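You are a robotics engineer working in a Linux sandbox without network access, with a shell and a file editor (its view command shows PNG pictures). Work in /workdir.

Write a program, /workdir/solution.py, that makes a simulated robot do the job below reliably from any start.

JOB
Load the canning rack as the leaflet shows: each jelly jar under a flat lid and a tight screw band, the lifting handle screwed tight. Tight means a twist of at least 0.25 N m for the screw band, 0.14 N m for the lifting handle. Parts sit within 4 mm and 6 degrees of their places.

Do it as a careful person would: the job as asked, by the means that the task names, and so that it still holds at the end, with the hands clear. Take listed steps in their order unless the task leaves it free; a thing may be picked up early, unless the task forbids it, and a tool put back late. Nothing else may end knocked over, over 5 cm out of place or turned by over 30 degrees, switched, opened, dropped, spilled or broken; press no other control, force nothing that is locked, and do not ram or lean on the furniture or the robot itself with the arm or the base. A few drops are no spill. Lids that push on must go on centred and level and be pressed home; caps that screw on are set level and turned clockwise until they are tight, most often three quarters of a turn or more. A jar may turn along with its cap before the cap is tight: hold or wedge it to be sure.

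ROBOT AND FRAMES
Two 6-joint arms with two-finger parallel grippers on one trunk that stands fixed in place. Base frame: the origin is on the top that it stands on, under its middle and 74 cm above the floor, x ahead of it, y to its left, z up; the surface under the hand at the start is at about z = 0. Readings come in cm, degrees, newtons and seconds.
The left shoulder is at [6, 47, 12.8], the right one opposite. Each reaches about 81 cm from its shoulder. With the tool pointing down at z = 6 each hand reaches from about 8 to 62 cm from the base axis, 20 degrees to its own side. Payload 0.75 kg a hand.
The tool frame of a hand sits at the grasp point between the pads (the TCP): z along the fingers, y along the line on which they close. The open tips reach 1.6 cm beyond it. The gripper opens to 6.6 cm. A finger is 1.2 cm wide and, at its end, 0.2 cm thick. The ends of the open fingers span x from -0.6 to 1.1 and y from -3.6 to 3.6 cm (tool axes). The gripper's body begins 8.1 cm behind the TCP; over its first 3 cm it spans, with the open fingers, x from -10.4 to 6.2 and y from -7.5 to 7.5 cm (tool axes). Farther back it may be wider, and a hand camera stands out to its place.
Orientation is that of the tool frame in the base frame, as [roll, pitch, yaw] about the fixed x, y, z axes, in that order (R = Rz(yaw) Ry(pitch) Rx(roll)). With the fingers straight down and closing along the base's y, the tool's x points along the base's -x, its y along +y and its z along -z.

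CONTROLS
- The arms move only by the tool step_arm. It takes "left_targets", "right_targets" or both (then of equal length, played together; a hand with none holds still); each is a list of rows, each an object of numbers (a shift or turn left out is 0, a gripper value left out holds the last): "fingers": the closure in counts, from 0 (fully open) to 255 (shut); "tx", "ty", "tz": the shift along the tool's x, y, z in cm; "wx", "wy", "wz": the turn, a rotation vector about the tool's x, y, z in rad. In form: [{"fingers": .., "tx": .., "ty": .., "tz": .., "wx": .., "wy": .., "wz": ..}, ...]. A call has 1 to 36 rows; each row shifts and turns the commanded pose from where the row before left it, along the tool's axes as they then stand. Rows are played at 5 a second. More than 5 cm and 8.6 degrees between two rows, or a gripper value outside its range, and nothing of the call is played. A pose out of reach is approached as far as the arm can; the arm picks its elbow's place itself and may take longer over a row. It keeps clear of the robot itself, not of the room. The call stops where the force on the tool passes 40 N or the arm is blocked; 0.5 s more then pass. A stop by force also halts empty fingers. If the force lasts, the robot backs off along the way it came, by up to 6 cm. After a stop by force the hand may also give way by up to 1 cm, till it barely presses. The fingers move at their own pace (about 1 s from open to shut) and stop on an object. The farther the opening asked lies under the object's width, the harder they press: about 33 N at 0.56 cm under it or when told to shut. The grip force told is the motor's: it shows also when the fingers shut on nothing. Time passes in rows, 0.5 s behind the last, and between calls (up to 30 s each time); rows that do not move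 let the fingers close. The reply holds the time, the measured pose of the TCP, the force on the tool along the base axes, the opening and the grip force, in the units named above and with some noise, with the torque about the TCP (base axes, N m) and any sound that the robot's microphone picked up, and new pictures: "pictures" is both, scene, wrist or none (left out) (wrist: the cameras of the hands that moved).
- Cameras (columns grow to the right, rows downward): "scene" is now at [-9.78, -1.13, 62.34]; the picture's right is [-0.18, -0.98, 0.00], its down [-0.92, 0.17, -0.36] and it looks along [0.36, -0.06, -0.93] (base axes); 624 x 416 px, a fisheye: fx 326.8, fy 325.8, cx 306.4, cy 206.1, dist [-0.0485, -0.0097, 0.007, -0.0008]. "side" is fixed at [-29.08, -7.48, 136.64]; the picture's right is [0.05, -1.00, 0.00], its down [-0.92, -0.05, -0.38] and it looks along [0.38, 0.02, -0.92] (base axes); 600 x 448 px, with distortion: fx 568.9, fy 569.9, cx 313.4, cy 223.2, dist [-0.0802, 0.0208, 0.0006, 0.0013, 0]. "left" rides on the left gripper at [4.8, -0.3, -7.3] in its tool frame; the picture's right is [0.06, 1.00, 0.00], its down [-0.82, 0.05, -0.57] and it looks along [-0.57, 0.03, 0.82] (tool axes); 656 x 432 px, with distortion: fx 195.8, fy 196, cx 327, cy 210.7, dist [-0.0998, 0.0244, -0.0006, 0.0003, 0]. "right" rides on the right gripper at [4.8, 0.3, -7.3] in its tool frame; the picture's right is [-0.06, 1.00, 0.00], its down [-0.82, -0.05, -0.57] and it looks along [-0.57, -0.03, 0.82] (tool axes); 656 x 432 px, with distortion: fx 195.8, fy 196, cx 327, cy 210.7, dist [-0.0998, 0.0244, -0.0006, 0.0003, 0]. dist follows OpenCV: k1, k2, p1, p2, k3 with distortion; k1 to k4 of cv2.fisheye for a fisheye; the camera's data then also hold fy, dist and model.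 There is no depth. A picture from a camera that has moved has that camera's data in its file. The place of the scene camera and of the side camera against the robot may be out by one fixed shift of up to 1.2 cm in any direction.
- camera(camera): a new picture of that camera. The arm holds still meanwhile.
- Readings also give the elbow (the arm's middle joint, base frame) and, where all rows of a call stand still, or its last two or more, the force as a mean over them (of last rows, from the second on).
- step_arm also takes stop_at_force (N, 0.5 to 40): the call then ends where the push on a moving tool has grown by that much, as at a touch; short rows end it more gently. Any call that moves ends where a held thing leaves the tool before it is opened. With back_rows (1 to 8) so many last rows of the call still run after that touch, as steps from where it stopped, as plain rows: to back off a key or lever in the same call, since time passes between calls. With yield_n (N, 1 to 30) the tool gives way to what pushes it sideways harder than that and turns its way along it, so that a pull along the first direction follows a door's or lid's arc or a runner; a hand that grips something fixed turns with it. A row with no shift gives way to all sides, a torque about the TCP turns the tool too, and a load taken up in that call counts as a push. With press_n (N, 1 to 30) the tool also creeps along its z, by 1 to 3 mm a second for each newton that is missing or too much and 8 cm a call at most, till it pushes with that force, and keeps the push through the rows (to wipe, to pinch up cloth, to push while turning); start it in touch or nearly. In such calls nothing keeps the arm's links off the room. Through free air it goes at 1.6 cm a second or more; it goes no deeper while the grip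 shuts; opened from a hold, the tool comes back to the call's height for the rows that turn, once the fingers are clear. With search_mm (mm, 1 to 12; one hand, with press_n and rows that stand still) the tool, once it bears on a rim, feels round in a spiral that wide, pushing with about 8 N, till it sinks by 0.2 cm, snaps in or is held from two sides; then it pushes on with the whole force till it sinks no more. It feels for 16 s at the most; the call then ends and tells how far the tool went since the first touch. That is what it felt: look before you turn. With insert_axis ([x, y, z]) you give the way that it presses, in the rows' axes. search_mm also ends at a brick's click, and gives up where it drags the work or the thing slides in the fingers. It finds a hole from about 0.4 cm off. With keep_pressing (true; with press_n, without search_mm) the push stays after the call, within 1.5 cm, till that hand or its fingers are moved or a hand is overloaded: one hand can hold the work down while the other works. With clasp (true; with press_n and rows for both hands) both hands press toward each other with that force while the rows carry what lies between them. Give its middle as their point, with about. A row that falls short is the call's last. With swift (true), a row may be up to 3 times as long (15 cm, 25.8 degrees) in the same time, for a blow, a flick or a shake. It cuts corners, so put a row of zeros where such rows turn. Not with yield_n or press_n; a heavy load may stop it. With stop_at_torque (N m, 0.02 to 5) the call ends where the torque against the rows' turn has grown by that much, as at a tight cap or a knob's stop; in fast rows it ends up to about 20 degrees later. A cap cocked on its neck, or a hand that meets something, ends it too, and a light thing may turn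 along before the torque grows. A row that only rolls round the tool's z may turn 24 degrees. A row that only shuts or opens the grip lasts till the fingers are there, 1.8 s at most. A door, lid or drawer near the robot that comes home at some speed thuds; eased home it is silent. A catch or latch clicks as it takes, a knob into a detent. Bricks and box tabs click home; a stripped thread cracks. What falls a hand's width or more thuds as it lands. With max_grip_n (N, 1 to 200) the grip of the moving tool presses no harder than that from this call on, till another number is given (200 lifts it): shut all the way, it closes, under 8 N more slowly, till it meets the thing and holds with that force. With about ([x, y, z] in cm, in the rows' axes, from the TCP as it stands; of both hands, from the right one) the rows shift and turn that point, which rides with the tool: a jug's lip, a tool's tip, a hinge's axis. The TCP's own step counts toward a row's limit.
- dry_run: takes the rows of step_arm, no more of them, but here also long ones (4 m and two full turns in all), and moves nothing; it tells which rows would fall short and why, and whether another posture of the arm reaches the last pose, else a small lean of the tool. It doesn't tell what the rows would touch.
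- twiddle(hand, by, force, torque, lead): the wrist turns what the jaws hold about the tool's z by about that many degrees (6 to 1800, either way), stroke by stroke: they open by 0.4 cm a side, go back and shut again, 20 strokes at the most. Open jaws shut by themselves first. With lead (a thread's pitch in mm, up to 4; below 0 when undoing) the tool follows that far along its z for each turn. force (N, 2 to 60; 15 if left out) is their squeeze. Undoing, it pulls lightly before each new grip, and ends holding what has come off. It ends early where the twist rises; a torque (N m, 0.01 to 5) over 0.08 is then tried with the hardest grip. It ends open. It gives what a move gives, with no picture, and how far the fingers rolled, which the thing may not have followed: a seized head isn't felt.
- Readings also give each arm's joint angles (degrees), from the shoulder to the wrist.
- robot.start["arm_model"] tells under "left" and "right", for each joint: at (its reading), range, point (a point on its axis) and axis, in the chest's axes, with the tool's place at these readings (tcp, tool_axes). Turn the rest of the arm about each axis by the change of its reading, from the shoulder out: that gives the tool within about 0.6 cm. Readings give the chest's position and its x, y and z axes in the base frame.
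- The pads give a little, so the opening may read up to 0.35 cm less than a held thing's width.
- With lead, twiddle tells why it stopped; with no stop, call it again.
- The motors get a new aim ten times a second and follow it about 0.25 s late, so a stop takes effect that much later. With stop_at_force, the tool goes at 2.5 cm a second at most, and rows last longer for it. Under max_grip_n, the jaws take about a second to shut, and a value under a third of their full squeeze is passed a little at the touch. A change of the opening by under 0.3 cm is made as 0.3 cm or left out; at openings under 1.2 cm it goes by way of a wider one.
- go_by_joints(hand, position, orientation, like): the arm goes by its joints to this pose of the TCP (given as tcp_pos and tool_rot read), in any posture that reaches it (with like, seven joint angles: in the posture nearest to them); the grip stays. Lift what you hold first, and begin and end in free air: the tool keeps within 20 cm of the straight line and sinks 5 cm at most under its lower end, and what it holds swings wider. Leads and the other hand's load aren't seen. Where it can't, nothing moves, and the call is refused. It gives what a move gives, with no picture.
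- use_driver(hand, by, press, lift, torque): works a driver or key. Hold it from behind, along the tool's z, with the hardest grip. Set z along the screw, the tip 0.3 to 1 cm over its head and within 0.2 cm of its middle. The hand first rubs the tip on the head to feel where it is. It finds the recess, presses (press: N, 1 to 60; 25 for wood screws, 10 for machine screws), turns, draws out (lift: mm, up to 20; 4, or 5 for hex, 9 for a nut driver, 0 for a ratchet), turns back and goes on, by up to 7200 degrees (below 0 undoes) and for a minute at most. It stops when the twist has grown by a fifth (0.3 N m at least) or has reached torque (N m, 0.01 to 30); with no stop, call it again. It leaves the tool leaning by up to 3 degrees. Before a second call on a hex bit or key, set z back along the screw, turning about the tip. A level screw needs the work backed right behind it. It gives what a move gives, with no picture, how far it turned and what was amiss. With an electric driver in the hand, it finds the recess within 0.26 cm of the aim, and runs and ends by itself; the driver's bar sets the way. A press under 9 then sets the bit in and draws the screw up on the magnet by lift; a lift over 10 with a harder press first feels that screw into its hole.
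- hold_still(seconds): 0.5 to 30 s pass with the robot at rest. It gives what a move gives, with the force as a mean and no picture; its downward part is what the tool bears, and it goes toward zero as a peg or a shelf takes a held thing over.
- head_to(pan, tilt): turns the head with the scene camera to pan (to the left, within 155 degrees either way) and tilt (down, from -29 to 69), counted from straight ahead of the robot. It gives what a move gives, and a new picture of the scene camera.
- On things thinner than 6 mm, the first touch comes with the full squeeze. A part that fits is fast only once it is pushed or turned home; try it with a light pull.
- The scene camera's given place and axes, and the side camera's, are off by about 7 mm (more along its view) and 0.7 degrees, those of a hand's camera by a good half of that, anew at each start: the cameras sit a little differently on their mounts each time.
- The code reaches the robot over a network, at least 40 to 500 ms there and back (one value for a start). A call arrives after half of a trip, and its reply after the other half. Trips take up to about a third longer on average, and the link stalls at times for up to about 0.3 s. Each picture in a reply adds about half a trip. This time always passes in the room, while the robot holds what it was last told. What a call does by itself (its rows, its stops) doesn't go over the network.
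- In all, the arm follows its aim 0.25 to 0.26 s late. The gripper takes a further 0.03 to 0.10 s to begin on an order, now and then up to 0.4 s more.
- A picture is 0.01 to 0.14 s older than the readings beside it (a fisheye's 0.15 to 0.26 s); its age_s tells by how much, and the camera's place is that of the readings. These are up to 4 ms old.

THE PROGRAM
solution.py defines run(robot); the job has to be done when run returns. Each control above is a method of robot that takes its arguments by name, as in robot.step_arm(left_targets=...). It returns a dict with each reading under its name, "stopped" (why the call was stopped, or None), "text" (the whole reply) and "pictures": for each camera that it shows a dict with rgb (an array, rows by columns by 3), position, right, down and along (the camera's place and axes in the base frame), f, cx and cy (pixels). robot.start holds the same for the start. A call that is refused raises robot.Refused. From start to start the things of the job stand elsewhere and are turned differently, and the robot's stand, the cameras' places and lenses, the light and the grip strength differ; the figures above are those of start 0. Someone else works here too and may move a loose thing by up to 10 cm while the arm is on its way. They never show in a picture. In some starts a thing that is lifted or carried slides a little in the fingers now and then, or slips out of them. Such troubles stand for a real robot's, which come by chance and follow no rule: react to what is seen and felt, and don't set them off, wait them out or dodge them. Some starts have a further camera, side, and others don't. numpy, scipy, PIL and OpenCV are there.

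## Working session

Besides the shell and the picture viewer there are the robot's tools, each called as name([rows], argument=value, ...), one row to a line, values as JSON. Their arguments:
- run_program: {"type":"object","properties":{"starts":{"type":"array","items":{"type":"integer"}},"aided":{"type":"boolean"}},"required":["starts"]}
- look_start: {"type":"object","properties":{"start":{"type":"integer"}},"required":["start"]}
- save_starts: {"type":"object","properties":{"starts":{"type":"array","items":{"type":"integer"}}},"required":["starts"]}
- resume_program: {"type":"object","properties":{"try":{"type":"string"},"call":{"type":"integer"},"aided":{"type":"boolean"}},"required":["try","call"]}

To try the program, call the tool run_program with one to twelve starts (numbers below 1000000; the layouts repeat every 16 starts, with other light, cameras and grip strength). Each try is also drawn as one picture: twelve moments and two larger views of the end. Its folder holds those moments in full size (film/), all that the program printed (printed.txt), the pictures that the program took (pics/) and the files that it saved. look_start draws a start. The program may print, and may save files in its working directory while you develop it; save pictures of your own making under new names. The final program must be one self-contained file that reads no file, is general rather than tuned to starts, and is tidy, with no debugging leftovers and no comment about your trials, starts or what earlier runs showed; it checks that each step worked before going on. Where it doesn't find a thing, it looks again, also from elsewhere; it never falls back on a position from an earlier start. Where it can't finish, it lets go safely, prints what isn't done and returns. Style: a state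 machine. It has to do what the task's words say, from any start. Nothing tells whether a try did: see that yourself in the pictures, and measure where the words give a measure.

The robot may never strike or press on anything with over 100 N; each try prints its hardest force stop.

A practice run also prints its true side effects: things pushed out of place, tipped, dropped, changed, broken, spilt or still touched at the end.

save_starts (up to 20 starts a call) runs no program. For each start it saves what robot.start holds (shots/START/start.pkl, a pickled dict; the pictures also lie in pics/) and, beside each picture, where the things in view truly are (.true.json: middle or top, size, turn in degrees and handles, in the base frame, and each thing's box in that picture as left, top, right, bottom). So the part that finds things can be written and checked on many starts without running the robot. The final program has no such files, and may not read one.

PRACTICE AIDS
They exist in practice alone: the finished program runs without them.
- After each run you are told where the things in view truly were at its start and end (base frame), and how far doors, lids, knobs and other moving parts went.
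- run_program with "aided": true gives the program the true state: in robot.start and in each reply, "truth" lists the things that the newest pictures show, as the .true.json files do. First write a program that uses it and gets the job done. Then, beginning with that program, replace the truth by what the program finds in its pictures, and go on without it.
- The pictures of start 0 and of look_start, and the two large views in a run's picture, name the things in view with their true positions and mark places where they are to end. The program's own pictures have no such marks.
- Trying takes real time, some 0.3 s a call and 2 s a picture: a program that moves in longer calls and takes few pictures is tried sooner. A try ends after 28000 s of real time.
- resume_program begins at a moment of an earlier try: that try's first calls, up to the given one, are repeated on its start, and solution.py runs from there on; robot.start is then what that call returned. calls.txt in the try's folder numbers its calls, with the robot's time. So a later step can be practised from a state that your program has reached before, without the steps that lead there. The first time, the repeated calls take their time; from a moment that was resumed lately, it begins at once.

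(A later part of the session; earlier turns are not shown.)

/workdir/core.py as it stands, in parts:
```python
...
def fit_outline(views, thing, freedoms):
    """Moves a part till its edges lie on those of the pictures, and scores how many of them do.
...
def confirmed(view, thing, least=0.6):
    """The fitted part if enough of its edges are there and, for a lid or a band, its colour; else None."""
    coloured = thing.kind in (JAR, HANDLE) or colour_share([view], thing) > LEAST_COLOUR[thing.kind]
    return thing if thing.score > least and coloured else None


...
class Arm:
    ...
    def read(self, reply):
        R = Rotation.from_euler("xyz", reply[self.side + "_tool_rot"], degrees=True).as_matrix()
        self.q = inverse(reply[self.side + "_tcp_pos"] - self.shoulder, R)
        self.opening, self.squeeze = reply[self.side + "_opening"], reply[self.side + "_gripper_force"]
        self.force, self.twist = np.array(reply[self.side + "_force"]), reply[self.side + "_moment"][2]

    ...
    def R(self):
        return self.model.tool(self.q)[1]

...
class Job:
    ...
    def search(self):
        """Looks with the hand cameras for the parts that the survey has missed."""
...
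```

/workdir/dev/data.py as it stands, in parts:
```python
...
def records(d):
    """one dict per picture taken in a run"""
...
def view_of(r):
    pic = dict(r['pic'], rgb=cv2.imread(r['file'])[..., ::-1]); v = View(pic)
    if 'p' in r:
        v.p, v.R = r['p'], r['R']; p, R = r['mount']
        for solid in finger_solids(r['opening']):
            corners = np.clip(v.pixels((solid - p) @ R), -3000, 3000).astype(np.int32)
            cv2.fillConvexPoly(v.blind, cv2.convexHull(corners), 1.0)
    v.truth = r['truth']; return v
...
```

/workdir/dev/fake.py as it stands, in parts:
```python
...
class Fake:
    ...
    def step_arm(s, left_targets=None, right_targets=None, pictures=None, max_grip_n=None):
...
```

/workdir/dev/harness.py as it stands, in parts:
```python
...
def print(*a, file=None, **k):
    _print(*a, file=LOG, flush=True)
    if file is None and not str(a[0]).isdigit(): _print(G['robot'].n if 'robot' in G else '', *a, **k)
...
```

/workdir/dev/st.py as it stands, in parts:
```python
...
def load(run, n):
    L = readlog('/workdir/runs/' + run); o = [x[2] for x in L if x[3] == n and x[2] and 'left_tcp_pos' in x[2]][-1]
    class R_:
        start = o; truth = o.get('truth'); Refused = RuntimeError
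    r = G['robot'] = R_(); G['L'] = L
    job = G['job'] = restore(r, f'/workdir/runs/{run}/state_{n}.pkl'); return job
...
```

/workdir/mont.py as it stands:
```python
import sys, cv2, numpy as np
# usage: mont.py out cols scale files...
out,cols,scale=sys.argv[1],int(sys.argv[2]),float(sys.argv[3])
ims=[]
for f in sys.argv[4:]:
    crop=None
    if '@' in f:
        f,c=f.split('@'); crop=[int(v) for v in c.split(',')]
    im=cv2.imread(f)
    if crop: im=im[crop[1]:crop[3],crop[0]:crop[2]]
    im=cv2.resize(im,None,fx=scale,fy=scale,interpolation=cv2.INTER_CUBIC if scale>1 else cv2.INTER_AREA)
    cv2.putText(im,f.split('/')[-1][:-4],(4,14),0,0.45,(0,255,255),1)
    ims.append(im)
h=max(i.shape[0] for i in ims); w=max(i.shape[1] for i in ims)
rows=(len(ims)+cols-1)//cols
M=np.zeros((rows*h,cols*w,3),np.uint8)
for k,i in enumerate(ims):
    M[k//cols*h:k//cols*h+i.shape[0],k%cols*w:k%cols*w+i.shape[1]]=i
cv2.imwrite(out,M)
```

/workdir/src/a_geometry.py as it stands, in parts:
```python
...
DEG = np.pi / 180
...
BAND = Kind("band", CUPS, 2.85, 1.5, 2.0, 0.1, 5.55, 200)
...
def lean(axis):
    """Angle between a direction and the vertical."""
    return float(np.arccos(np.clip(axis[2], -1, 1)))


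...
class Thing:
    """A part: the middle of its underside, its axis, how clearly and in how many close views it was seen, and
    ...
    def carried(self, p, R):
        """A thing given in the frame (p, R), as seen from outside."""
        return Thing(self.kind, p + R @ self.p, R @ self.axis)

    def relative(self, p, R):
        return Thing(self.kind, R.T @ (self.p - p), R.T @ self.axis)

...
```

```bash
cd /workdir; cat dev/data.py; cat dev/harness.py | head -120; for d in runs/026_* runs/029_*; do echo "== $d"; cat $d/printed.txt | cut -c1-150 | head -20; done
```

```text
import sys, os, glob, json, pickle
sys.path.insert(0,'/workdir')
exec(open('/workdir/core.py').read()); exec(open('/workdir/dev/log.py').read())
NAMES = {'homemade jelly jar': JAR, 'flat lid': LID, 'screw band': BAND, 'lifting handle': HANDLE}
KIND = {k.name: k for k in (JAR, LID, BAND, HANDLE)}
def records(d):
    """one dict per picture taken in a run"""
    L = readlog(d); files = sorted(glob.glob(d + '/pics/*.png'), key=lambda f: (int(os.path.basename(f).split('_')[0]), f))
    files = [f for f in files if not os.path.basename(f).startswith('000_')]
    out = []; i = 0; x = None
    for name, k, o, n in L[1:]:
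        if name == 'view':
            out[-1].update(k); x = k['x']; continue
        if name == 'placed':
            out[-1].update(k); x = k['x']; continue
        if o and o.get('pictures'):
            for cam, pic in o['pictures'].items():
                f = files[i]; i += 1
                assert f.endswith(cam + '.png'), (f, cam, n)
                out.append(dict(file=f, cam=cam, pic=pic, truth=o.get('truth'), n=n, run=d, tag='scene' if cam == 'scene' else None, x=x))
    return out
def view_of(r):
    pic = dict(r['pic'], rgb=cv2.imread(r['file'])[..., ::-1]); v = View(pic)
    if 'p' in r:
        v.p, v.R = r['p'], r['R']; p, R = r['mount']
        for solid in finger_solids(r['opening']):
            corners = np.clip(v.pixels((solid - p) @ R), -3000, 3000).astype(np.int32)
            cv2.fillConvexPoly(v.blind, cv2.convexHull(corners), 1.0)
    v.truth = r['truth']; return v
def all_records(pattern='/workdir/runs/018_*'):
    return [r for d in sorted(glob.glob(pattern)) for r in records(d)]
if __name__ == '__main__':
    from collections import Counter
    R = all_records(); print(len(R)); print(Counter((r['tag'], r.get('state'), r.get('load') and r['load'][0]) for r in R))
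    print(R[0]['truth'][:3]); print([t['name'] for t in R[0]['truth']])
RESUME = None
VERBOSE = True
STOP_AT = None
G = {}
LOG = open('verbose.txt', 'w')
_print = print
def print(*a, file=None, **k):
    _print(*a, file=LOG, flush=True)
    if file is None and not str(a[0]).isdigit(): _print(G['robot'].n if 'robot' in G else '', *a, **k)
NAMES = {'homemade jelly jar': JAR, 'flat lid': LID, 'screw band': BAND, 'lifting handle': HANDLE}
def say(*a):
    if VERBOSE: print('   ', G['robot'].n, *a, file=LOG, flush=True)
def plain(t): return None if t is None else (t.kind.name, t.p.copy(), t.axis.copy(), t.score, t.looks, t.astray)
KIND = {k.name: k for k in (JAR, LID, BAND, HANDLE, RACK)}
def unplain(t):
    if t is None: return None
    x = Thing(KIND[t[0]], t[1], t[2]); x.score, x.looks, x.astray = t[3:]; return x
def freeze(v, job):
    if isinstance(v, Thing): return ('@thing', plain(v), next((i for i, t in enumerate(job.room.things) if t is v), None))
    if isinstance(v, Kind): return ('@kind', v.name)
    if isinstance(v, Arm): return ('@arm', job.arms.index(v))
    if callable(v) and hasattr(v, '__self__'): return ('@state', v.__name__)
    if isinstance(v, (list, set, tuple)): return ('@' + type(v).__name__, [freeze(x, job) for x in v])
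    if isinstance(v, dict): return ('@' + type(v).__name__, [(freeze(a, job), freeze(b, job)) for a, b in v.items()])
    return v
def thaw(v, job, things=None):
    if not (isinstance(v, tuple) and v and isinstance(v[0], str) and v[0][0] == '@'): return v
    t = v[0][1:]
    if t == 'thing': return things[v[2]] if things and v[2] is not None else unplain(v[1])
    if t == 'kind': return KIND[v[1]]
    if t == 'arm': return job.arms[v[1]]
    if t == 'state': return getattr(job, v[1])
    if t in ('dict', 'Counter'): return (dict if t == 'dict' else Counter)({thaw(a, job, things): thaw(b, job, things) for a, b in v[1]})
    return dict(list=list, set=set, tuple=tuple)[t](thaw(x, job, things) for x in v[1])
def snapshot(job):
    f = lambda o, skip: {k: freeze(v, job) for k, v in vars(o).items() if k not in skip and not isinstance(v, View)}
    return dict(job=f(job, ('robot', 'calibration', 'arms', 'room')), room=f(job.room, ('calibration', 'arms')), cal=(job.calibration.x.copy(), job.calibration.P.copy()),
                arms=[f(a, ('robot', 'model')) for a in job.arms], mounts=[(a.model.mount_p, a.model.mount_R) for a in job.arms], start=G['start'])
def restore(robot, path):
    st = pickle.load(open(path, 'rb')); now = robot.start; robot.start = G['start'] = st['start']; job = Job(robot)
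    job.calibration.x, job.calibration.P = st['cal']
    for k, v in st['room'].items(): setattr(job.room, k, thaw(v, job))
    for k, v in st['job'].items(): setattr(job, k, thaw(v, job, job.room.things))
    for a, d, m in zip(job.arms, st['arms'], st['mounts']):
        for k, v in d.items(): setattr(a, k, thaw(v, job))
        a.model.mount_p, a.model.mount_R = m; a.read(now)
    robot.n = int(path.split('_')[-1][:-4]); return job
# ---- hooks
import sys as _sys
def caller(n=2): return _sys._getframe(n).f_code.co_name
def reading(arm, key): return np.array(G['robot'].last[arm.side + '_' + key])
def off_truth(t):
    T = [x for x in G['robot'].truth or [] if NAMES.get(x['name']) is t.kind]
    if not T: return ''
    x = min(T, key=lambda x: np.linalg.norm(x['centre'] - t.middle)); d = t.middle - x['centre']
    return 'err %s tilt %.1f/%.1f%s' % (d, lean(t.axis) / DEG, x['tilt'], ' BIG' if np.hypot(*d[:2]) > 0.4 or abs(d[2]) > 0.5 else '')
def brief(t): return None if t is None else '%s %s %.2f %s' % (t.kind.name, t.p, t.score, off_truth(t))
def hook(owner, name, after):
    old = getattr(owner, name) if owner else globals()[name]
    def new(*a, **k):
        who, n = caller(), G['robot'].n; before = a[0].p if isinstance(a[0], Arm) else None
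        r = old(*a, **k); after(dict(r=r, who=who, calls=G['robot'].n - n, before=before), *a, **k); return r
    if owner: setattr(owner, name, new)
    else: globals()[name] = new
def _look(h, arm):
    v = h['r']; arm.robot.note('view', dict(tag=h['who'], state=G['job'].state.__name__, side=arm.side, p=v.p, R=v.R, tool=(arm.p, arm.R), opening=arm.opening, q=arm.q, x=arm.model.calibration.x.copy(),
                                mount=arm.model.mount(), load=plain(arm.load), number=G['job'].number), None)
hook(Arm, 'look', _look)
def _check(h, arm, view):
    c = arm.model.calibration; arm.robot.note('placed', dict(p=view.p, R=view.R, tool=(arm.p, arm.R), ok=h['r'], x=c.x.copy()), None)
    T = [x['centre'][:2] for x in G['robot'].truth or [] if x['name'] == 'canning rack']
    say('rack', h['r'], c.rack[:2], '%.1f' % (c.rack_turn / DEG), c.rack[:2] - T[0] if T else '')
hook(Arm, 'check_rack', _check)
hook(Arm, 'settle', lambda h, arm, p, R, *a, **k: say('settle', arm.side, p, 'from', h['before'] - p, 'to', arm.p - p, 'tilt %.1f' % (angle_between(R, arm.R) / DEG), 'calls', h['calls']))
hook(Arm, 'creep', lambda h, arm, p, R, *a, **k: say('creep left %.2f' % h['r'], p, 'miss', arm.p - p, 'F', reading(arm, 'force'), 'calls', h['calls']))
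hook(Arm, 'set_fingers', lambda h, arm, opening, **k: opening < 1 and say('grip', arm.side, arm.opening, reading(arm, 'gripper_force'), 'moved', arm.p - h['before'], 'M', reading(arm, 'moment')))
hook(Arm, 'screw', lambda h, arm, axis, roll, force: say('screw q6 %.0f' % (arm.q[5] / DEG), 'off', (arm.p - axis)[:2], 'z %.2f' % arm.p[2], 'f', force, 'F', reading(arm, 'force'), 'twist', arm.twist, 'open', arm.opening))
hook(Arm, 'follow', lambda h, arm, path, rest=0, free=True: rest == 2 and say('two hands turner', arm.twist, 'holder', reading(G['job'].other(arm), 'moment')[2], 'F', reading(arm, 'force')))
hook(None, 'measure', lambda h, view, thing, **k: h['who'] in ('see_part', 'put_in_rack') and say('measure', thing.kind.name, thing.p, '->', brief(h['r'])))
hook(Job, 'spot_again', lambda h, job, arm, thing: say('spot', thing.p, '->', brief(h['r'])))
hook(None, 'measure_held', lambda h, view, load, p, R: say('held', 'unseen' if h['r'] is load else 'shift %s' % (h['r'].p - load.p), 'axis', h['r'].axis, off_truth(h['r'].carried(p, R))))
hook(Room, 'survey', lambda h, room, view: [say('   survey', brief(t)) for t in room.things])
hook(None, 'find_anyhow', lambda h, views, kind, centre, leniency: say('anyhow', kind.name, centre, len(views), [brief(t) + ' axis %s' % t.axis for t in h['r']]))
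hook(Room, 'plan_any_grip', lambda h, room, thing: say('any grip', brief(thing), thing.axis, h['r'] and (h['r'][0].side, h['r'][1], 'along', h['r'][2][:, 2], 'across', h['r'][2][:, 1], h['r'][3])))
hook(Room, 'plan_laying', lambda h, room, arm, taker: say('laying', arm.load.p, arm.load.axis, laying(arm.load), h['r'] and (h['r'][0].p, h['r'][1] / DEG)))
hook(None, 'shifted', lambda h, view, thing, *a, **k: h['who'] == 'fetch_anyhow' and say('shifted', thing.p, '->', brief(h['r'])))
def run(robot):
    robot = G['robot'] = Logged(robot)
    G['start'] = {k: ({c: dict(p, rgb=p['rgb'][:4, :4]) for c, p in v.items()} if k == 'pictures' else v) for k, v in robot.start.items()}
    job = G['job'] = restore(robot, RESUME) if RESUME else Job(robot)
    if RESUME and 'prepare' in globals(): prepare(job)
    while job.state:
        name = job.state.__name__
        if name not in ('choose', 'deliver'):
            print(robot.n, 't=%.0f' % robot.time, name, job.arm and job.arm.side, job.thing and job.thing.kind.name, job.number, flush=True)
        pickle.dump(snapshot(job), open('state_%d.pkl' % robot.n, 'wb'))
        if STOP_AT and STOP_AT(job): print('STOP_AT'); return
        try:
            job.step()
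        except Exception:
            print(traceback.format_exc()); return
    print('END calls', robot.n, 'time', robot.time, 'troubles', job.troubles)
== runs/026_start300
The rack is loaded.
== runs/026_start301
Not done: handles: 1 not in place, 1 not tight.
== runs/026_start302
The rack is loaded.
== runs/026_start303
put_in_rack: the place for the band is out of reach
put_in_rack: the place for the band is out of reach
The rack is loaded.
== runs/026_start304
relay: the left hand was stopped: stopped in row 5 (left hand): the held thing left the tool; the commanded pose is now the measured one
put_in_rack: the right hand was stopped: stopped in row 10 (right hand): the held thing left the tool; the commanded pose is now the measured one
screw_band: the fingers did not get the band
fetch: the left hand was stopped: stopped in row 3 (left hand): the held thing left the tool; the commanded pose is now the measured one
screw_handle: the fingers did not get the handle
inspect: the handle is not in its place
The rack is loaded.
== runs/026_start305
put_in_rack: the left hand was stopped: stopped in row 5 (left hand): the held thing left the tool; the commanded pose is now the measured one
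The rack is loaded.
== runs/026_start306
The rack is loaded.
== runs/026_start307
The rack is loaded.
== runs/029_start308
put_in_rack: the jar has left the fingers
fetch: the right hand was stopped: out of reach
fetch_anyhow: the fingers did not get the band
fetch: the right hand was stopped: out of reach
put_in_rack: the right hand was stopped: stopped in row 4 (right hand): the held thing left the tool; the commanded pose is now the measured one
The rack is loaded. Twists felt, in N m: band 0.51, band 0.52, band 0.45, band 0.73, handle 0.28.
== runs/029_start309
fetch: the right hand was stopped: out of reach
fetch: the right hand was stopped: out of reach
The rack is loaded. Twists felt, in N m: band 0.57, band 0.48, band 0.40, band 0.49, handle 0.30.
== runs/029_start310
The rack is loaded. Twists felt, in N m: band 0.39, band 0.39, band 0.53, band 0.51, handle 0.29.
== runs/029_start311
The rack is loaded. Twists felt, in N m: band 0.43, band 0.49, band 0.58, band 0.40, handle 0.29.
== runs/029_start312
put_in_rack: the jar has left the fingers
fetch_anyhow: the left hand was stopped: out of reach
put_in_rack: the right hand was stopped: stopped in row 11 (right hand): the held thing left the tool; the commanded pose is now the measured one
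fetch_anyhow: the fingers did not get the lid
fetch_anyhow: the fingers did not get the lid
fetch_anyhow: the fingers did not get the lid
Not done: lids: 4 not in place, 0 not tight.
Not done: bands: 4 not in place, 4 not tight.
Not done: handles: 1 not in place, 1 not tight.
== runs/029_start313
screw_band: the fingers did not get the band
inspect: the band is not in its place
fetch_anyhow: the band cannot be gripped where it is
fetch_anyhow: the band cannot be gripped where it is
fetch_anyhow: the band cannot be gripped where it is
fetch_anyhow: the band cannot be gripped where it is
fetch_anyhow: the band cannot be gripped where it is
fetch_anyhow: the band cannot be gripped where it is
fetch_anyhow: the band cannot be gripped where it is
fetch_anyhow: the band cannot be gripped where it is
fetch_anyhow: the band cannot be gripped where it is
fetch_anyhow: the band cannot be gripped where it is
Not done: bands: 1 not in place, 4 not tight.
Not done: handles: 1 not in place, 1 not tight.
```

```bash
cd /workdir; cat build.sh; cat > /tmp/h3.py <<'EOF'
exec(open('/workdir/dev/data.py').read())
np.set_printoptions(precision=2,suppress=True,linewidth=200)
import sys
for d in sorted(sum([glob.glob('/workdir/runs/%s_*'%p) for p in sys.argv[1:]],[])):
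    try: RS=records(d)
    except Exception as e: print(d,'ERR',e); continue
    for r in RS:
        if r.get('load') and r['load'][0]=='band' and r['tag'] in ('view_place','set_down') and r.get('state') in ('put_in_rack','relay'):
            v=view_of(r); p,R=r['tool']; load=Thing(BAND,r['load'][1],r['load'][2])
            none, steps = np.zeros(3), np.arange(-0.8, 0.81, 0.1)
            fr=[(R[:, 0], none, steps), (R[:, 1] / 5, none, [0]),(R[:, 2], none, steps[::2]), (none, R[:, 1] / 5, steps[::2]), (none, R[:, 0] / 50, [0])]
            t=fit_outline([v],load.carried(p,R),fr); l=t.relative(p,R)
            T=[x for x in r['truth'] or [] if x['name']=='screw band']
            x=min(T,key=lambda x:np.linalg.norm(x['centre']-t.middle)) if T else None
            print(d[-12:],os.path.basename(r['file']),r['tag'],r['state'],'score %.2f'%t.score,'ok' if confirmed(v,t) else 'NO','p',l.p,'tilt %.1f'%(np.arctan2(l.axis[0],-l.axis[2])/DEG),'was %.1f'%(np.arctan2(load.axis[0],-load.axis[2])/DEG),'world %.1f'%(lean(t.axis)/DEG),'true',x and x['tilt'],x and (t.middle-x['centre']))
EOF
timeout 500 python3 /tmp/h3.py 027 025 024 022 > /tmp/h3.txt; wc -l /tmp/h3.txt; awk '{for(i=1;i<=NF;i++) if($i=="tilt") t=$(i+1); if (t>1.8||t<-1.8) print}' /tmp/h3.txt
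```

```text
#!/bin/bash
# ./build.sh            -> final solution.py ;  ./build.sh dev/x.py ... -> with dev harness appended
cd /workdir
cat src/*.py > core.py
if [ $# -gt 0 ]; then cat core.py dev/log.py "$@" > solution.py; else cp core.py solution.py; fi
python3 -m py_compile solution.py && wc -l solution.py
316 /tmp/h3.txt
022_start106 462_left.png set_down relay score 1.00 ok p [-0.37  0.01  2.06] tilt 11.1 was 10.1 world 1.3 true 2 [-0.45  0.4  -0.11]
022_start106 495_left.png set_down put_in_rack score 1.00 ok p [0.   0.   2.63] tilt -5.2 was 0.2 world 4.9 true 5 [-0.16  0.34  0.04]
022_start115 633_left.png view_place put_in_rack score 1.00 ok p [ 0.34 -0.    2.09] tilt -1.9 was 0.1 world 2.5 true 3 [ 0.1  -0.01 -0.01]
022_start115 636_left.png set_down put_in_rack score 0.98 ok p [ 0.37 -0.03  2.14] tilt -7.0 was 0.1 world 8.0 true 8 [ 0.06  0.02 -0.01]
024_start200 811_left.png view_place put_in_rack score 0.99 ok p [-0.46  0.02  2.37] tilt 7.2 was 0.9 world 6.8 true 1 [ 0.14 -0.24 -0.45]
024_start200 961_left.png set_down put_in_rack score 0.99 ok p [-0.13 -0.    2.13] tilt 4.5 was 0.2 world 4.1 true 3 [-0.06 -0.39 -0.02]
024_start201 641_left.png view_place put_in_rack score 1.00 ok p [-0.17 -0.01  2.21] tilt 1.9 was 0.5 world 1.0 true 2 [ 0.15 -0.1  -0.13]
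024_start203 535_right.png set_down put_in_rack score 0.97 ok p [-0.05 -0.02  2.06] tilt 2.0 was 0.2 world 2.7 true 1 [ 0.13 -0.03 -0.05]
024_start203 599_right.png set_down relay score 1.00 ok p [-0.1   0.01  1.94] tilt 16.8 was 20.1 world 3.4 true 0 [-0.04  0.03  0.01]
024_start205 441_right.png set_down put_in_rack score 0.98 ok p [ 0.02 -0.01  2.1 ] tilt 2.3 was 0.1 world 2.6 true 1 [-0.35  0.27 -0.1 ]
024_start205 497_right.png view_place put_in_rack score 0.99 ok p [ 0.06 -0.03  2.12] tilt 2.0 was -0.1 world 10.5 true 9 [-0.62  0.38 -0.09]
024_start205 555_right.png view_place put_in_rack score 1.00 ok p [-0.05  0.01  2.11] tilt 2.4 was 0.3 world 2.2 true 1 [-0.31  0.5  -0.16]
024_start205 558_right.png set_down put_in_rack score 1.00 ok p [-0.04 -0.02  2.02] tilt 2.8 was 0.3 world 2.4 true 0 [-0.37  0.37 -0.01]
024_start206 516_right.png set_down put_in_rack score 0.99 ok p [ 0.09 -0.06  2.  ] tilt 2.0 was -0.0 world 3.1 true 0 [ 0.15 -0.22 -0.01]
024_start206 575_right.png set_down relay score 1.00 ok p [-0.38 -0.05  1.95] tilt 25.7 was 27.9 world 3.2 true 1 [ 0.17 -0.03 -0.06]
024_start206 602_left.png view_place put_in_rack score 0.99 ok p [-0.22  0.02  2.06] tilt 3.1 was 0.7 world 2.2 true 0 [ 0.29 -0.14 -0.18]
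024_start207 646_left.png view_place put_in_rack score 0.99 ok p [ 0.03 -0.    2.43] tilt 1.9 was -0.0 world 0.9 true 1 [-0.72  0.13 -0.13]
024_start208 515_right.png set_down put_in_rack score 0.99 ok p [-0.09 -0.03  2.02] tilt 1.9 was 0.6 world 2.7 true 1 [-0.2   0.08 -0.12]
024_start208 625_right.png view_place put_in_rack score 0.99 ok p [0.03 0.05 2.02] tilt 2.2 was 0.1 world 3.8 true 1 [-0.24  0.08 -0.06]
024_start208 627_right.png set_down put_in_rack score 0.98 ok p [ 0.05 -0.04  2.02] tilt 2.0 was 0.1 world 2.7 true 1 [-0.19  0.15 -0.08]
024_start208 643_right.png set_down put_in_rack score 0.99 ok p [-0.   -0.1   1.85] tilt 5.5 was 0.1 world 6.7 true 3 [-0.23  0.14 -0.07]
024_start208 653_right.png set_down put_in_rack score 0.97 ok p [-0.   -0.1   1.85] tilt 5.3 was 0.1 world 6.7 true 4 [-0.15  0.07 -0.02]
024_start208 703_right.png set_down relay score 1.00 ok p [-0.23 -0.03  2.05] tilt 17.4 was 20.4 world 4.8 true 1 [-0.11  0.03 -0.05]
024_start208 739_left.png view_place put_in_rack score 0.99 ok p [-0.3   0.    1.84] tilt 3.4 was 0.4 world 2.4 true 1 [-0.26  0.22 -0.16]
024_start209 415_left.png view_place put_in_rack score 1.00 ok p [-0.05  0.03  2.07] tilt 2.1 was 0.4 world 1.0 true 1 [-0.19  0.28 -0.16]
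024_start209 501_left.png view_place put_in_rack score 1.00 ok p [-0.11 -0.01  1.84] tilt 2.0 was 0.6 world 1.8 true 0 [-0.11  0.46  0.06]
024_start210 678_right.png set_down put_in_rack score 0.98 ok p [ 0.12 -0.05  2.12] tilt 2.5 was -0.1 world 3.0 true 0 [-0.33 -0.06 -0.13]
024_start210 839_right.png set_down put_in_rack score 0.99 ok p [ 0.18 -0.03  1.92] tilt -4.1 was -0.1 world 4.1 true 5 [-0.27 -0.1  -0.06]
025_start202 653_left.png set_down relay score 1.00 ok p [0.06 0.01 2.11] tilt 10.8 was 10.2 world 0.5 true 2 [-0.62  0.42 -0.05]
025_start202 679_left.png set_down put_in_rack score 1.00 ok p [0.14 0.05 2.34] tilt -3.1 was 0.2 world 3.7 true 4 [-0.29  0.38  0.08]
025_start202 833_left.png view_place put_in_rack score 1.00 ok p [0.01 0.   1.9 ] tilt 2.2 was 0.2 world 1.8 true 0 [-0.38  0.25 -0.16]
025_start205 362_right.png set_down put_in_rack score 0.99 ok p [ 0.   -0.01  2.  ] tilt 2.0 was 0.4 world 2.1 true 1 [-0.48  0.23 -0.  ]
025_start205 427_right.png set_down put_in_rack score 0.98 ok p [-0.02 -0.01  2.06] tilt 1.9 was 0.0 world 2.6 true 1 [-0.4   0.23 -0.11]
025_start205 483_right.png view_place put_in_rack score 1.00 ok p [ 0.11 -0.03  2.13] tilt 2.3 was 0.0 world 10.6 true 9 [-0.6   0.29 -0.09]
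025_start212 489_right.png set_down put_in_rack score 0.99 ok p [ 0.16 -0.01  1.94] tilt 2.3 was -0.0 world 2.9 true 0 [-0.43  0.18  0.02]
025_start212 546_right.png set_down put_in_rack score 0.98 ok p [ 0.   -0.02  1.99] tilt 2.8 was 0.4 world 3.6 true 2 [-0.47  0.18 -0.03]
025_start212 557_right.png set_down put_in_rack score 0.97 ok p [ 0.01 -0.02  1.98] tilt 2.3 was 0.4 world 2.2 true 1 [-0.46  0.12  0.04]
025_start212 654_right.png set_down relay score 1.00 ok p [-0.18 -0.02  2.08] tilt 19.7 was 20.1 world 0.4 true 1 [-0.41  0.19 -0.07]
025_start212 695_right.png set_down put_in_rack score 0.99 ok p [ 0.04 -0.05  2.13] tilt 2.4 was 0.1 world 3.7 true 1 [-0.48  0.19 -0.06]
025_start212 786_right.png view_place put_in_rack score 1.00 ok p [-0.05 -0.01  2.11] tilt 2.3 was 0.2 world 2.7 true 1 [-0.42  0.17 -0.09]
025_start212 789_right.png set_down put_in_rack score 1.00 ok p [-0.05 -0.01  2.02] tilt 2.5 was 0.2 world 2.4 true 0 [-0.4   0.1   0.02]
025_start213 563_left.png view_place put_in_rack score 1.00 ok p [-0.11  0.01  1.88] tilt 1.9 was 0.8 world 2.0 true 1 [0.07 0.37 0.04]
025_start214 503_left.png view_place put_in_rack score 0.99 ok p [-0.07  0.01  1.87] tilt 1.9 was 0.5 world 2.0 true 1 [-0.85 -0.05  0.08]
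025_start214 663_left.png view_place put_in_rack score 1.00 ok p [-0.24 -0.    1.83] tilt 2.0 was 1.0 world 1.0 true 0 [-0.79 -0.15 -0.03]
025_start216 718_left.png set_down put_in_rack score 0.99 ok p [0.05 0.02 1.74] tilt -3.6 was 0.1 world 4.1 true 5 [-0.08 -0.36 -0.06]
025_start217 454_right.png view_place put_in_rack score 0.99 ok p [ 0.   -0.03  2.15] tilt 1.9 was 0.2 world 3.1 true 1 [ 0.12 -0.01 -0.09]
025_start217 456_right.png set_down put_in_rack score 0.99 ok p [-0.04 -0.03  2.21] tilt 2.7 was 0.2 world 2.8 true 1 [ 0.06 -0.07 -0.1 ]
027_start205 371_right.png view_place put_in_rack score 1.00 ok p [-0.04 -0.02  2.14] tilt 2.7 was 0.5 world 9.9 true 8 [-0.55  0.38 -0.07]
027_start205 374_right.png set_down put_in_rack score 1.00 ok p [-0.03 -0.04  2.04] tilt 2.5 was 0.5 world 3.5 true 1 [-0.5   0.38 -0.02]
027_start205 547_right.png set_down put_in_rack score 0.99 ok p [-0.11 -0.01  2.04] tilt 2.3 was 0.2 world 2.7 true 1 [-0.3   0.36 -0.04]
027_start212 547_right.png view_place put_in_rack score 1.00 ok p [-0.    0.01  1.94] tilt 4.8 was 0.1 world 5.1 true 1 [-0.4   0.06 -0.14]
027_start212 549_right.png set_down put_in_rack score 0.98 ok p [ 0.02 -0.03  1.93] tilt 4.1 was 0.1 world 4.8 true 1 [-0.52  0.19 -0.07]
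027_start212 645_right.png set_down relay score 1.00 ok p [-0.29 -0.02  2.02] tilt 20.0 was 20.2 world 0.6 true 0 [-0.46  0.23 -0.13]
027_start212 680_right.png view_place put_in_rack score 1.00 ok p [-0.04  0.    1.95] tilt 1.9 was 0.2 world 2.3 true 1 [-0.39  0.2  -0.12]
027_start212 774_right.png set_down put_in_rack score 1.00 ok p [-0.03 -0.04  2.07] tilt 2.7 was 0.5 world 2.8 true 1 [-0.47  0.19 -0.08]
027_start214 503_left.png view_place put_in_rack score 0.99 ok p [-0.01  0.    2.11] tilt 1.9 was 0.2 world 2.1 true 1 [-0.74 -0.07 -0.02]
027_start301 555_right.png set_down put_in_rack score 0.99 ok p [0.23 0.03 1.89] tilt -2.3 was -0.4 world 2.7 true 3 [-0.33  0.43  0.05]
027_start301 563_right.png set_down put_in_rack score 1.00 ok p [0.12 0.04 1.83] tilt 4.2 was -0.4 world 4.9 true 4 [-0.27  0.35  0.08]
027_start303 593_right.png set_down relay score 1.00 ok p [ 0.03 -0.    2.08] tilt 3.2 was -0.1 world 2.4 true 2 [-0.76  0.1  -0.04]
```

```bash
cd /workdir; grep -l "did not get the band" runs/0{20,22,24,25,27,28}_*/printed.txt; grep -H "screw_band:" runs/0{20,22,24,25,27,28}_*/printed.txt | cut -c1-170; echo; grep -H "does not come down" runs/0{22,24,25,27,28}_*/printed.txt | cut -c1-140; sed -n 570,600p runs/029_start313/calls.txt | tr '\n' ';'; ls runs/029_start313/pics | sed -n '/^6[2-6]/p' | tr '\n' ' '
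```

```text
runs/020_start101/printed.txt
runs/020_start102/printed.txt
runs/020_start107/printed.txt
runs/020_start112/printed.txt
runs/020_start101/printed.txt:screw_band: the fingers did not get the band
runs/020_start102/printed.txt:screw_band: the fingers did not get the band
runs/020_start102/printed.txt:screw_band: the fingers did not get the band
runs/020_start107/printed.txt:screw_band: the fingers did not get the band
runs/020_start112/printed.txt:screw_band: the fingers did not get the band
runs/020_start112/printed.txt:screw_band: the fingers did not get the band

runs/022_start106/printed.txt:615 put_in_rack: the band does not come down
runs/022_start106/printed.txt:1028 put_in_rack: the handle does not come down
runs/022_start106/printed.txt:1052 put_in_rack: the handle does not come down
runs/022_start106/printed.txt:1119 put_in_rack: the handle does not come down
570 957.8 s step_arm;571 959.8 s step_arm;572 965.4 s step_arm;573 966.4 s step_arm;574 968.8 s step_arm;575 969.7 s step_arm;576 971.3 s step_arm;577 972.6 s step_arm;578 973.8 s step_arm;579 975.0 s step_arm;580 976.1 s step_arm;581 977.2 s step_arm;582 978.4 s step_arm;583 980.0 s step_arm;584 982.2 s step_arm;585 984.3 s step_arm;586 986.5 s step_arm;587 987.4 s step_arm;588 988.7 s step_arm;589 989.9 s step_arm;590 991.0 s step_arm;591 992.2 s step_arm;592 993.3 s step_arm;593 994.2 s step_arm;594 997.5 s step_arm;595 998.5 s step_arm;596 1000.0 s step_arm;597 1001.0 s step_arm;598 1001.9 s step_arm;599 1002.9 s step_arm;600 1004.2 s step_arm;620_left.json 620_left.png 629_left.json 629_left.png 631_left.json 631_left.png 660_scene.json 660_scene.png 662_left.json 662_left.png 665_left.json 665_left.png 667_left.json 667_left.png 
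```

```bash
cd /workdir; python3 - <<'EOF'
import re
def show(run, pat_n, before=6, after=22):
    L=open(f'runs/{run}/verbose.txt').read().split('\n')
    idx=[i for i,l in enumerate(L) if 'put_in_rack' in l and 'band' in l]
    return L, idx
import glob
# for each band placement print: number of creeps, left values, first-stroke z values
for d in sorted(glob.glob('runs/02[2457]_*')):
    try: L=open(d+'/verbose.txt').read().split('\n')
    except: continue
    idx=[i for i,l in enumerate(L) if re.search(r'put_in_rack \w+ band',l)]
    for i in idx:
        lefts=[];zs=[];F=[];held=[]
        for l in L[i+1:]:
            if re.match(r'\d+ t=',l) and 'screw_band' not in l: break
            m=re.search(r'creep left (\S+)',l)
            if m: lefts.append(m.group(1))
            m=re.search(r'screw q6 .* z (\S+) ',l)
            if m: zs.append(m.group(1))
            m=re.search(r'held .*tilt (\S+)/(\S+)',l)
            if m: held.append(m.group(2))
        if len(lefts)>1 or any(float(h)>3.5 for h in held[1:]) or len(zs)!=9: print(d[5:],L[i][:14],'left',lefts,'true tilt',held,'z',' '.join(zs))
EOF
```

```text
022_start106 438 t=831 put_ left ['0.04'] true tilt ['2.0', '5.0'] z 9.12 8.91 8.66 8.50 8.23 8.08 8.35 8.29 8.24
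022_start106 602 t=1147 put left ['0.63'] true tilt ['1.0', '1.0'] z 
022_start115 577 t=863 put_ left ['0.28'] true tilt ['3.0', '8.0'] z 8.38 8.13 7.97 8.46 8.31 8.13 8.44 8.39 8.32
024_start206 449 t=716 put_ left ['0.71', '-0.24'] true tilt ['2.0', '0.0', '0.0'] z 8.27 8.09 7.95 8.14 8.05 8.05 8.28 8.24 8.22
024_start208 566 t=921 put_ left ['0.53', '0.55', '0.11'] true tilt ['1.0', '1.0', '3.0', '4.0'] z 8.43 8.28 8.12 8.23 8.13 8.10 8.48 8.45 8.43
024_start210 742 t=1290 put left ['0.56', '0.77', '0.64', '0.07'] true tilt ['2.0', '1.0', '1.0', '1.0', '5.0'] z 8.55 8.38 8.21 8.08 7.99 7.95 8.73 8.69 8.67
025_start202 619 t=1049 put left ['0.11'] true tilt ['1.0', '4.0'] z 8.97 8.84 8.71 8.57 8.44 8.40 8.81 8.81 8.79
025_start212 491 t=693 put_ left ['0.54', '0.10'] true tilt ['1.0', '2.0', '1.0'] z 8.64 8.45 8.23 8.43 8.27 8.26 8.33 8.33 8.31
025_start216 648 t=1033 put left ['0.64', '0.60', '-0.01'] true tilt ['1.0', '0.0', '5.0', '2.0'] z 8.38 8.23 8.12 8.24 8.09 8.06 8.46 8.44 8.42
027_start215 466 t=879 put_ left ['0.64', '0.07'] true tilt ['0.0', '0.0', '1.0'] z 8.49 8.28 8.09 8.23 8.15 8.13 8.26 8.21 8.21
027_start301 484 t=780 put_ left ['0.64', '0.53', '0.35'] true tilt ['1.0', '1.0', '3.0', '4.0'] z 8.51 8.38 8.24 8.50 8.33 8.24 8.35 8.34 8.33
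```

```bash
cd /workdir; cp solution.py /tmp/final_v8.py; cat > solution.py <<'EOF'
def show(tag, r):
    print(tag, r["left_tcp_pos"], r["left_tool_rot"], r["left_opening"], r["left_force"], r["left_moment"], r["left_joint angles"])
    for t in r.get("truth") or []:
        if t["name"] in ("screw band", "flat lid", "homemade jelly jar", "canning rack"):
            print("    ", t["name"], t["centre"], t.get("tilt"))

def run(robot):
    show("start", robot.start)
    show("look", robot.step_arm(left_targets=[{"tz": 0.0}], pictures="both"))
    show("back", robot.step_arm(left_targets=[{"wz": -0.39}] * 4, pictures="wrist"))
    show("back", robot.step_arm(left_targets=[{"wz": -0.39}] * 4, pictures="wrist"))
    show("back", robot.step_arm(left_targets=[{"wz": -0.39}] * 4, pictures="wrist"))
    show("lift", robot.step_arm(left_targets=[{"tz": -0.7}] * 8, pictures="both"))
EOF
```

```text
(no output)
```

resume_program(try="029_start313", call=586, aided=true)

```text
start 313: the simulator could not run this start; take another
```

```bash
cd /workdir; ls runs | tail -3; free -m; ps aux --sort=-%cpu | head -5
```

```text
029_start311
029_start312
029_start313
               total        used        free      shared  buff/cache   available
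Mem:            3984         340        3246          13         650        3643
Swap:              0           0           0
USER       PID %CPU %MEM    VSZ   RSS TTY      STAT START   TIME COMMAND
root         1  0.3  0.3  67640 15452 ?        S<Ll  2026   5:44 /process_api --firecracker-init --addr 0.0.0.0:2024 --max-ws-buffer-size 32768 --block-local-connections --log-vsock-port 5002 --control-vsock-port 5001 --listen-vsock-port 2024 --tcp-readiness-only --auth-required
root     14391  0.1  0.0      0     0 ?        I    02:10   0:00 [kdamond.0]
root        43  0.0  0.0      0     0 ?        SN    2026   0:09 [khugepaged]
```

resume_program(try="029_start313", call=586)

```text
start 313: the program ran to its end; ended at 995 s after 5 calls; force stops 0; side effects: jel jar1 is still touched; picture: runs/031_start313/film.png
truly, at the start (base frame, cm): canning rack middle [27.4, 10.6, 1.7], turned -87.0 degrees; homemade jelly jar middle [35.8, 29.4, 3.3], turned -27.0 degrees; flat lid middle [35.8, -8.4, 1.7], turned -69.0 degrees; homemade jelly jar middle [23.9, 42.8, 3.3], turned 51.0 degrees; flat lid middle [38.6, -15.9, 1.7], turned -69.0 degrees; homemade jelly jar middle [19.9, 56.4, 3.3], turned 96.0 degrees; flat lid middle [41.5, -23.4, 1.7], turned -69.0 degrees; homemade jelly jar middle [19.0, 31.8, 3.3], turned 58.0 degrees; flat lid middle [44.3, -30.8, 1.7], turned -69.0 degrees; screw band middle [14.3, -7.3, 0.7], turned 55.0 degrees; screw band middle [22.9, -32.3, 0.7], turned -48.0 degrees; screw band middle [24.8, -18.3, 0.7], turned -78.0 degrees; screw band middle [11.8, -22.1, 0.7], turned 41.0 degrees; lifting handle middle [43.5, 41.6, 1.5], turned -130.0 degrees; lid board middle [40.0, -19.6, 0.7], turned -69.0 degrees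; leaflet middle [62.6, 9.3, 13.3], turned -81.0 degrees
truly, at the end (base frame, cm): canning rack middle [27.3, 11.4, 1.7], turned -90.0 degrees; homemade jelly jar middle [22.7, 6.7, 4.0], turned 172.0 degrees; flat lid middle [31.7, 6.9, 7.3], turned 129.0 degrees; homemade jelly jar middle [22.9, 16.2, 6.5], turned 110.0 degrees; flat lid middle [22.7, 6.8, 7.3], turned -14.0 degrees; homemade jelly jar middle [31.7, 6.8, 4.0], turned 14.0 degrees; flat lid middle [26.5, 11.7, 2.9], turned -93.0 degrees; homemade jelly jar middle [32.0, 16.0, 4.0], turned -176.0 degrees; flat lid middle [31.9, 16.0, 7.3], turned -41.0 degrees; screw band middle [32.0, 16.0, 7.0], turned 103.0 degrees; screw band middle [27.1, 11.4, 1.4], turned 97.0 degrees; screw band middle [31.7, 6.8, 7.0], turned -30.0 degrees; screw band middle [22.7, 6.7, 7.0], turned 45.0 degrees; lifting handle middle [43.5, 41.6, 1.5], turned -130.0 degrees; lid board middle [40.0, -19.6, 0.7], turned -69.0 degrees; leaflet middle [62.6, 9.3, 13.3], turned -81.0 degrees
start [22.66, 14.76, 7.65] [177.7, -0.1, -48.6] 4.74 [-1.7, -0.5, 23.4] [0.53, -0.3, 0.15] [61.5, 7.1, 0.0, 111.2, 2.5, 61.1, -168.4]
look [22.66, 14.76, 7.64] [177.7, -0.1, -48.8] 4.74 [-0.1, -1.0, 23.1] [0.44, -0.26, 0.15] [61.5, 7.1, 0.0, 111.2, 2.5, 61.1, -168.6]
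back [22.77, 15.18, 7.62] [-179.4, 1.8, 37.7] 4.74 [0.3, 6.0, 28.7] [-0.01, -0.02, -0.33] [61.2, 7.2, 0.0, 111.2, 2.1, 62.0, -82.2]
back [22.04, 15.14, 7.65] [-177.4, -1.4, 127.5] 4.74 [-4.0, 7.4, 36.2] [0.19, 0.77, -0.27] [61.7, 7.0, 0.0, 111.3, 3.2, 62.7, 7.6]
back [22.09, 14.62, 7.67] [180.0, -2.8, -143.1] 4.74 [-5.9, 3.2, 19.1] [-0.28, -0.02, -0.1] [62.0, 7.0, 0.0, 111.3, 3.3, 61.2, 97.3]
lift [22.33, 15.58, 10.1] [175.1, -1.6, -141.8] 4.74 [-0.4, -0.1, -10.1] [-0.24, -0.16, -0.02] [61.2, 6.8, 0.0, 106.6, 2.5, 71.2, 98.4]
```

```bash
cd /workdir; cp /tmp/final_v8.py solution.py; ls runs/031_start313 runs/031_start313/pics runs/031_start313/film; P=runs/031_start313/pics; python3 mont.py /tmp/m.png 2 1.0 runs/029_start313/pics/629_left.png runs/029_start313/pics/631_left.png $(ls $P/*left.png | tail -5 | sed -n '1p;5p')
```

```text
runs/031_start313:
calls.txt
film
film.png
pics
printed.txt
solution.py

runs/031_start313/film:
00_0s.png
01_40s.png
02_92s.png
03_129s.png
04_184s.png
05_256s.png
06_400s.png
07_549s.png
08_677s.png
09_793s.png
10_976s.png
11_995s.png

runs/031_start313/pics:
645_left.json
645_left.png
645_scene.json
645_scene.png
646_left.json
646_left.png
647_left.json
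647_left.png
648_left.json
648_left.png
649_left.json
649_left.png
649_scene.json
649_scene.png
```

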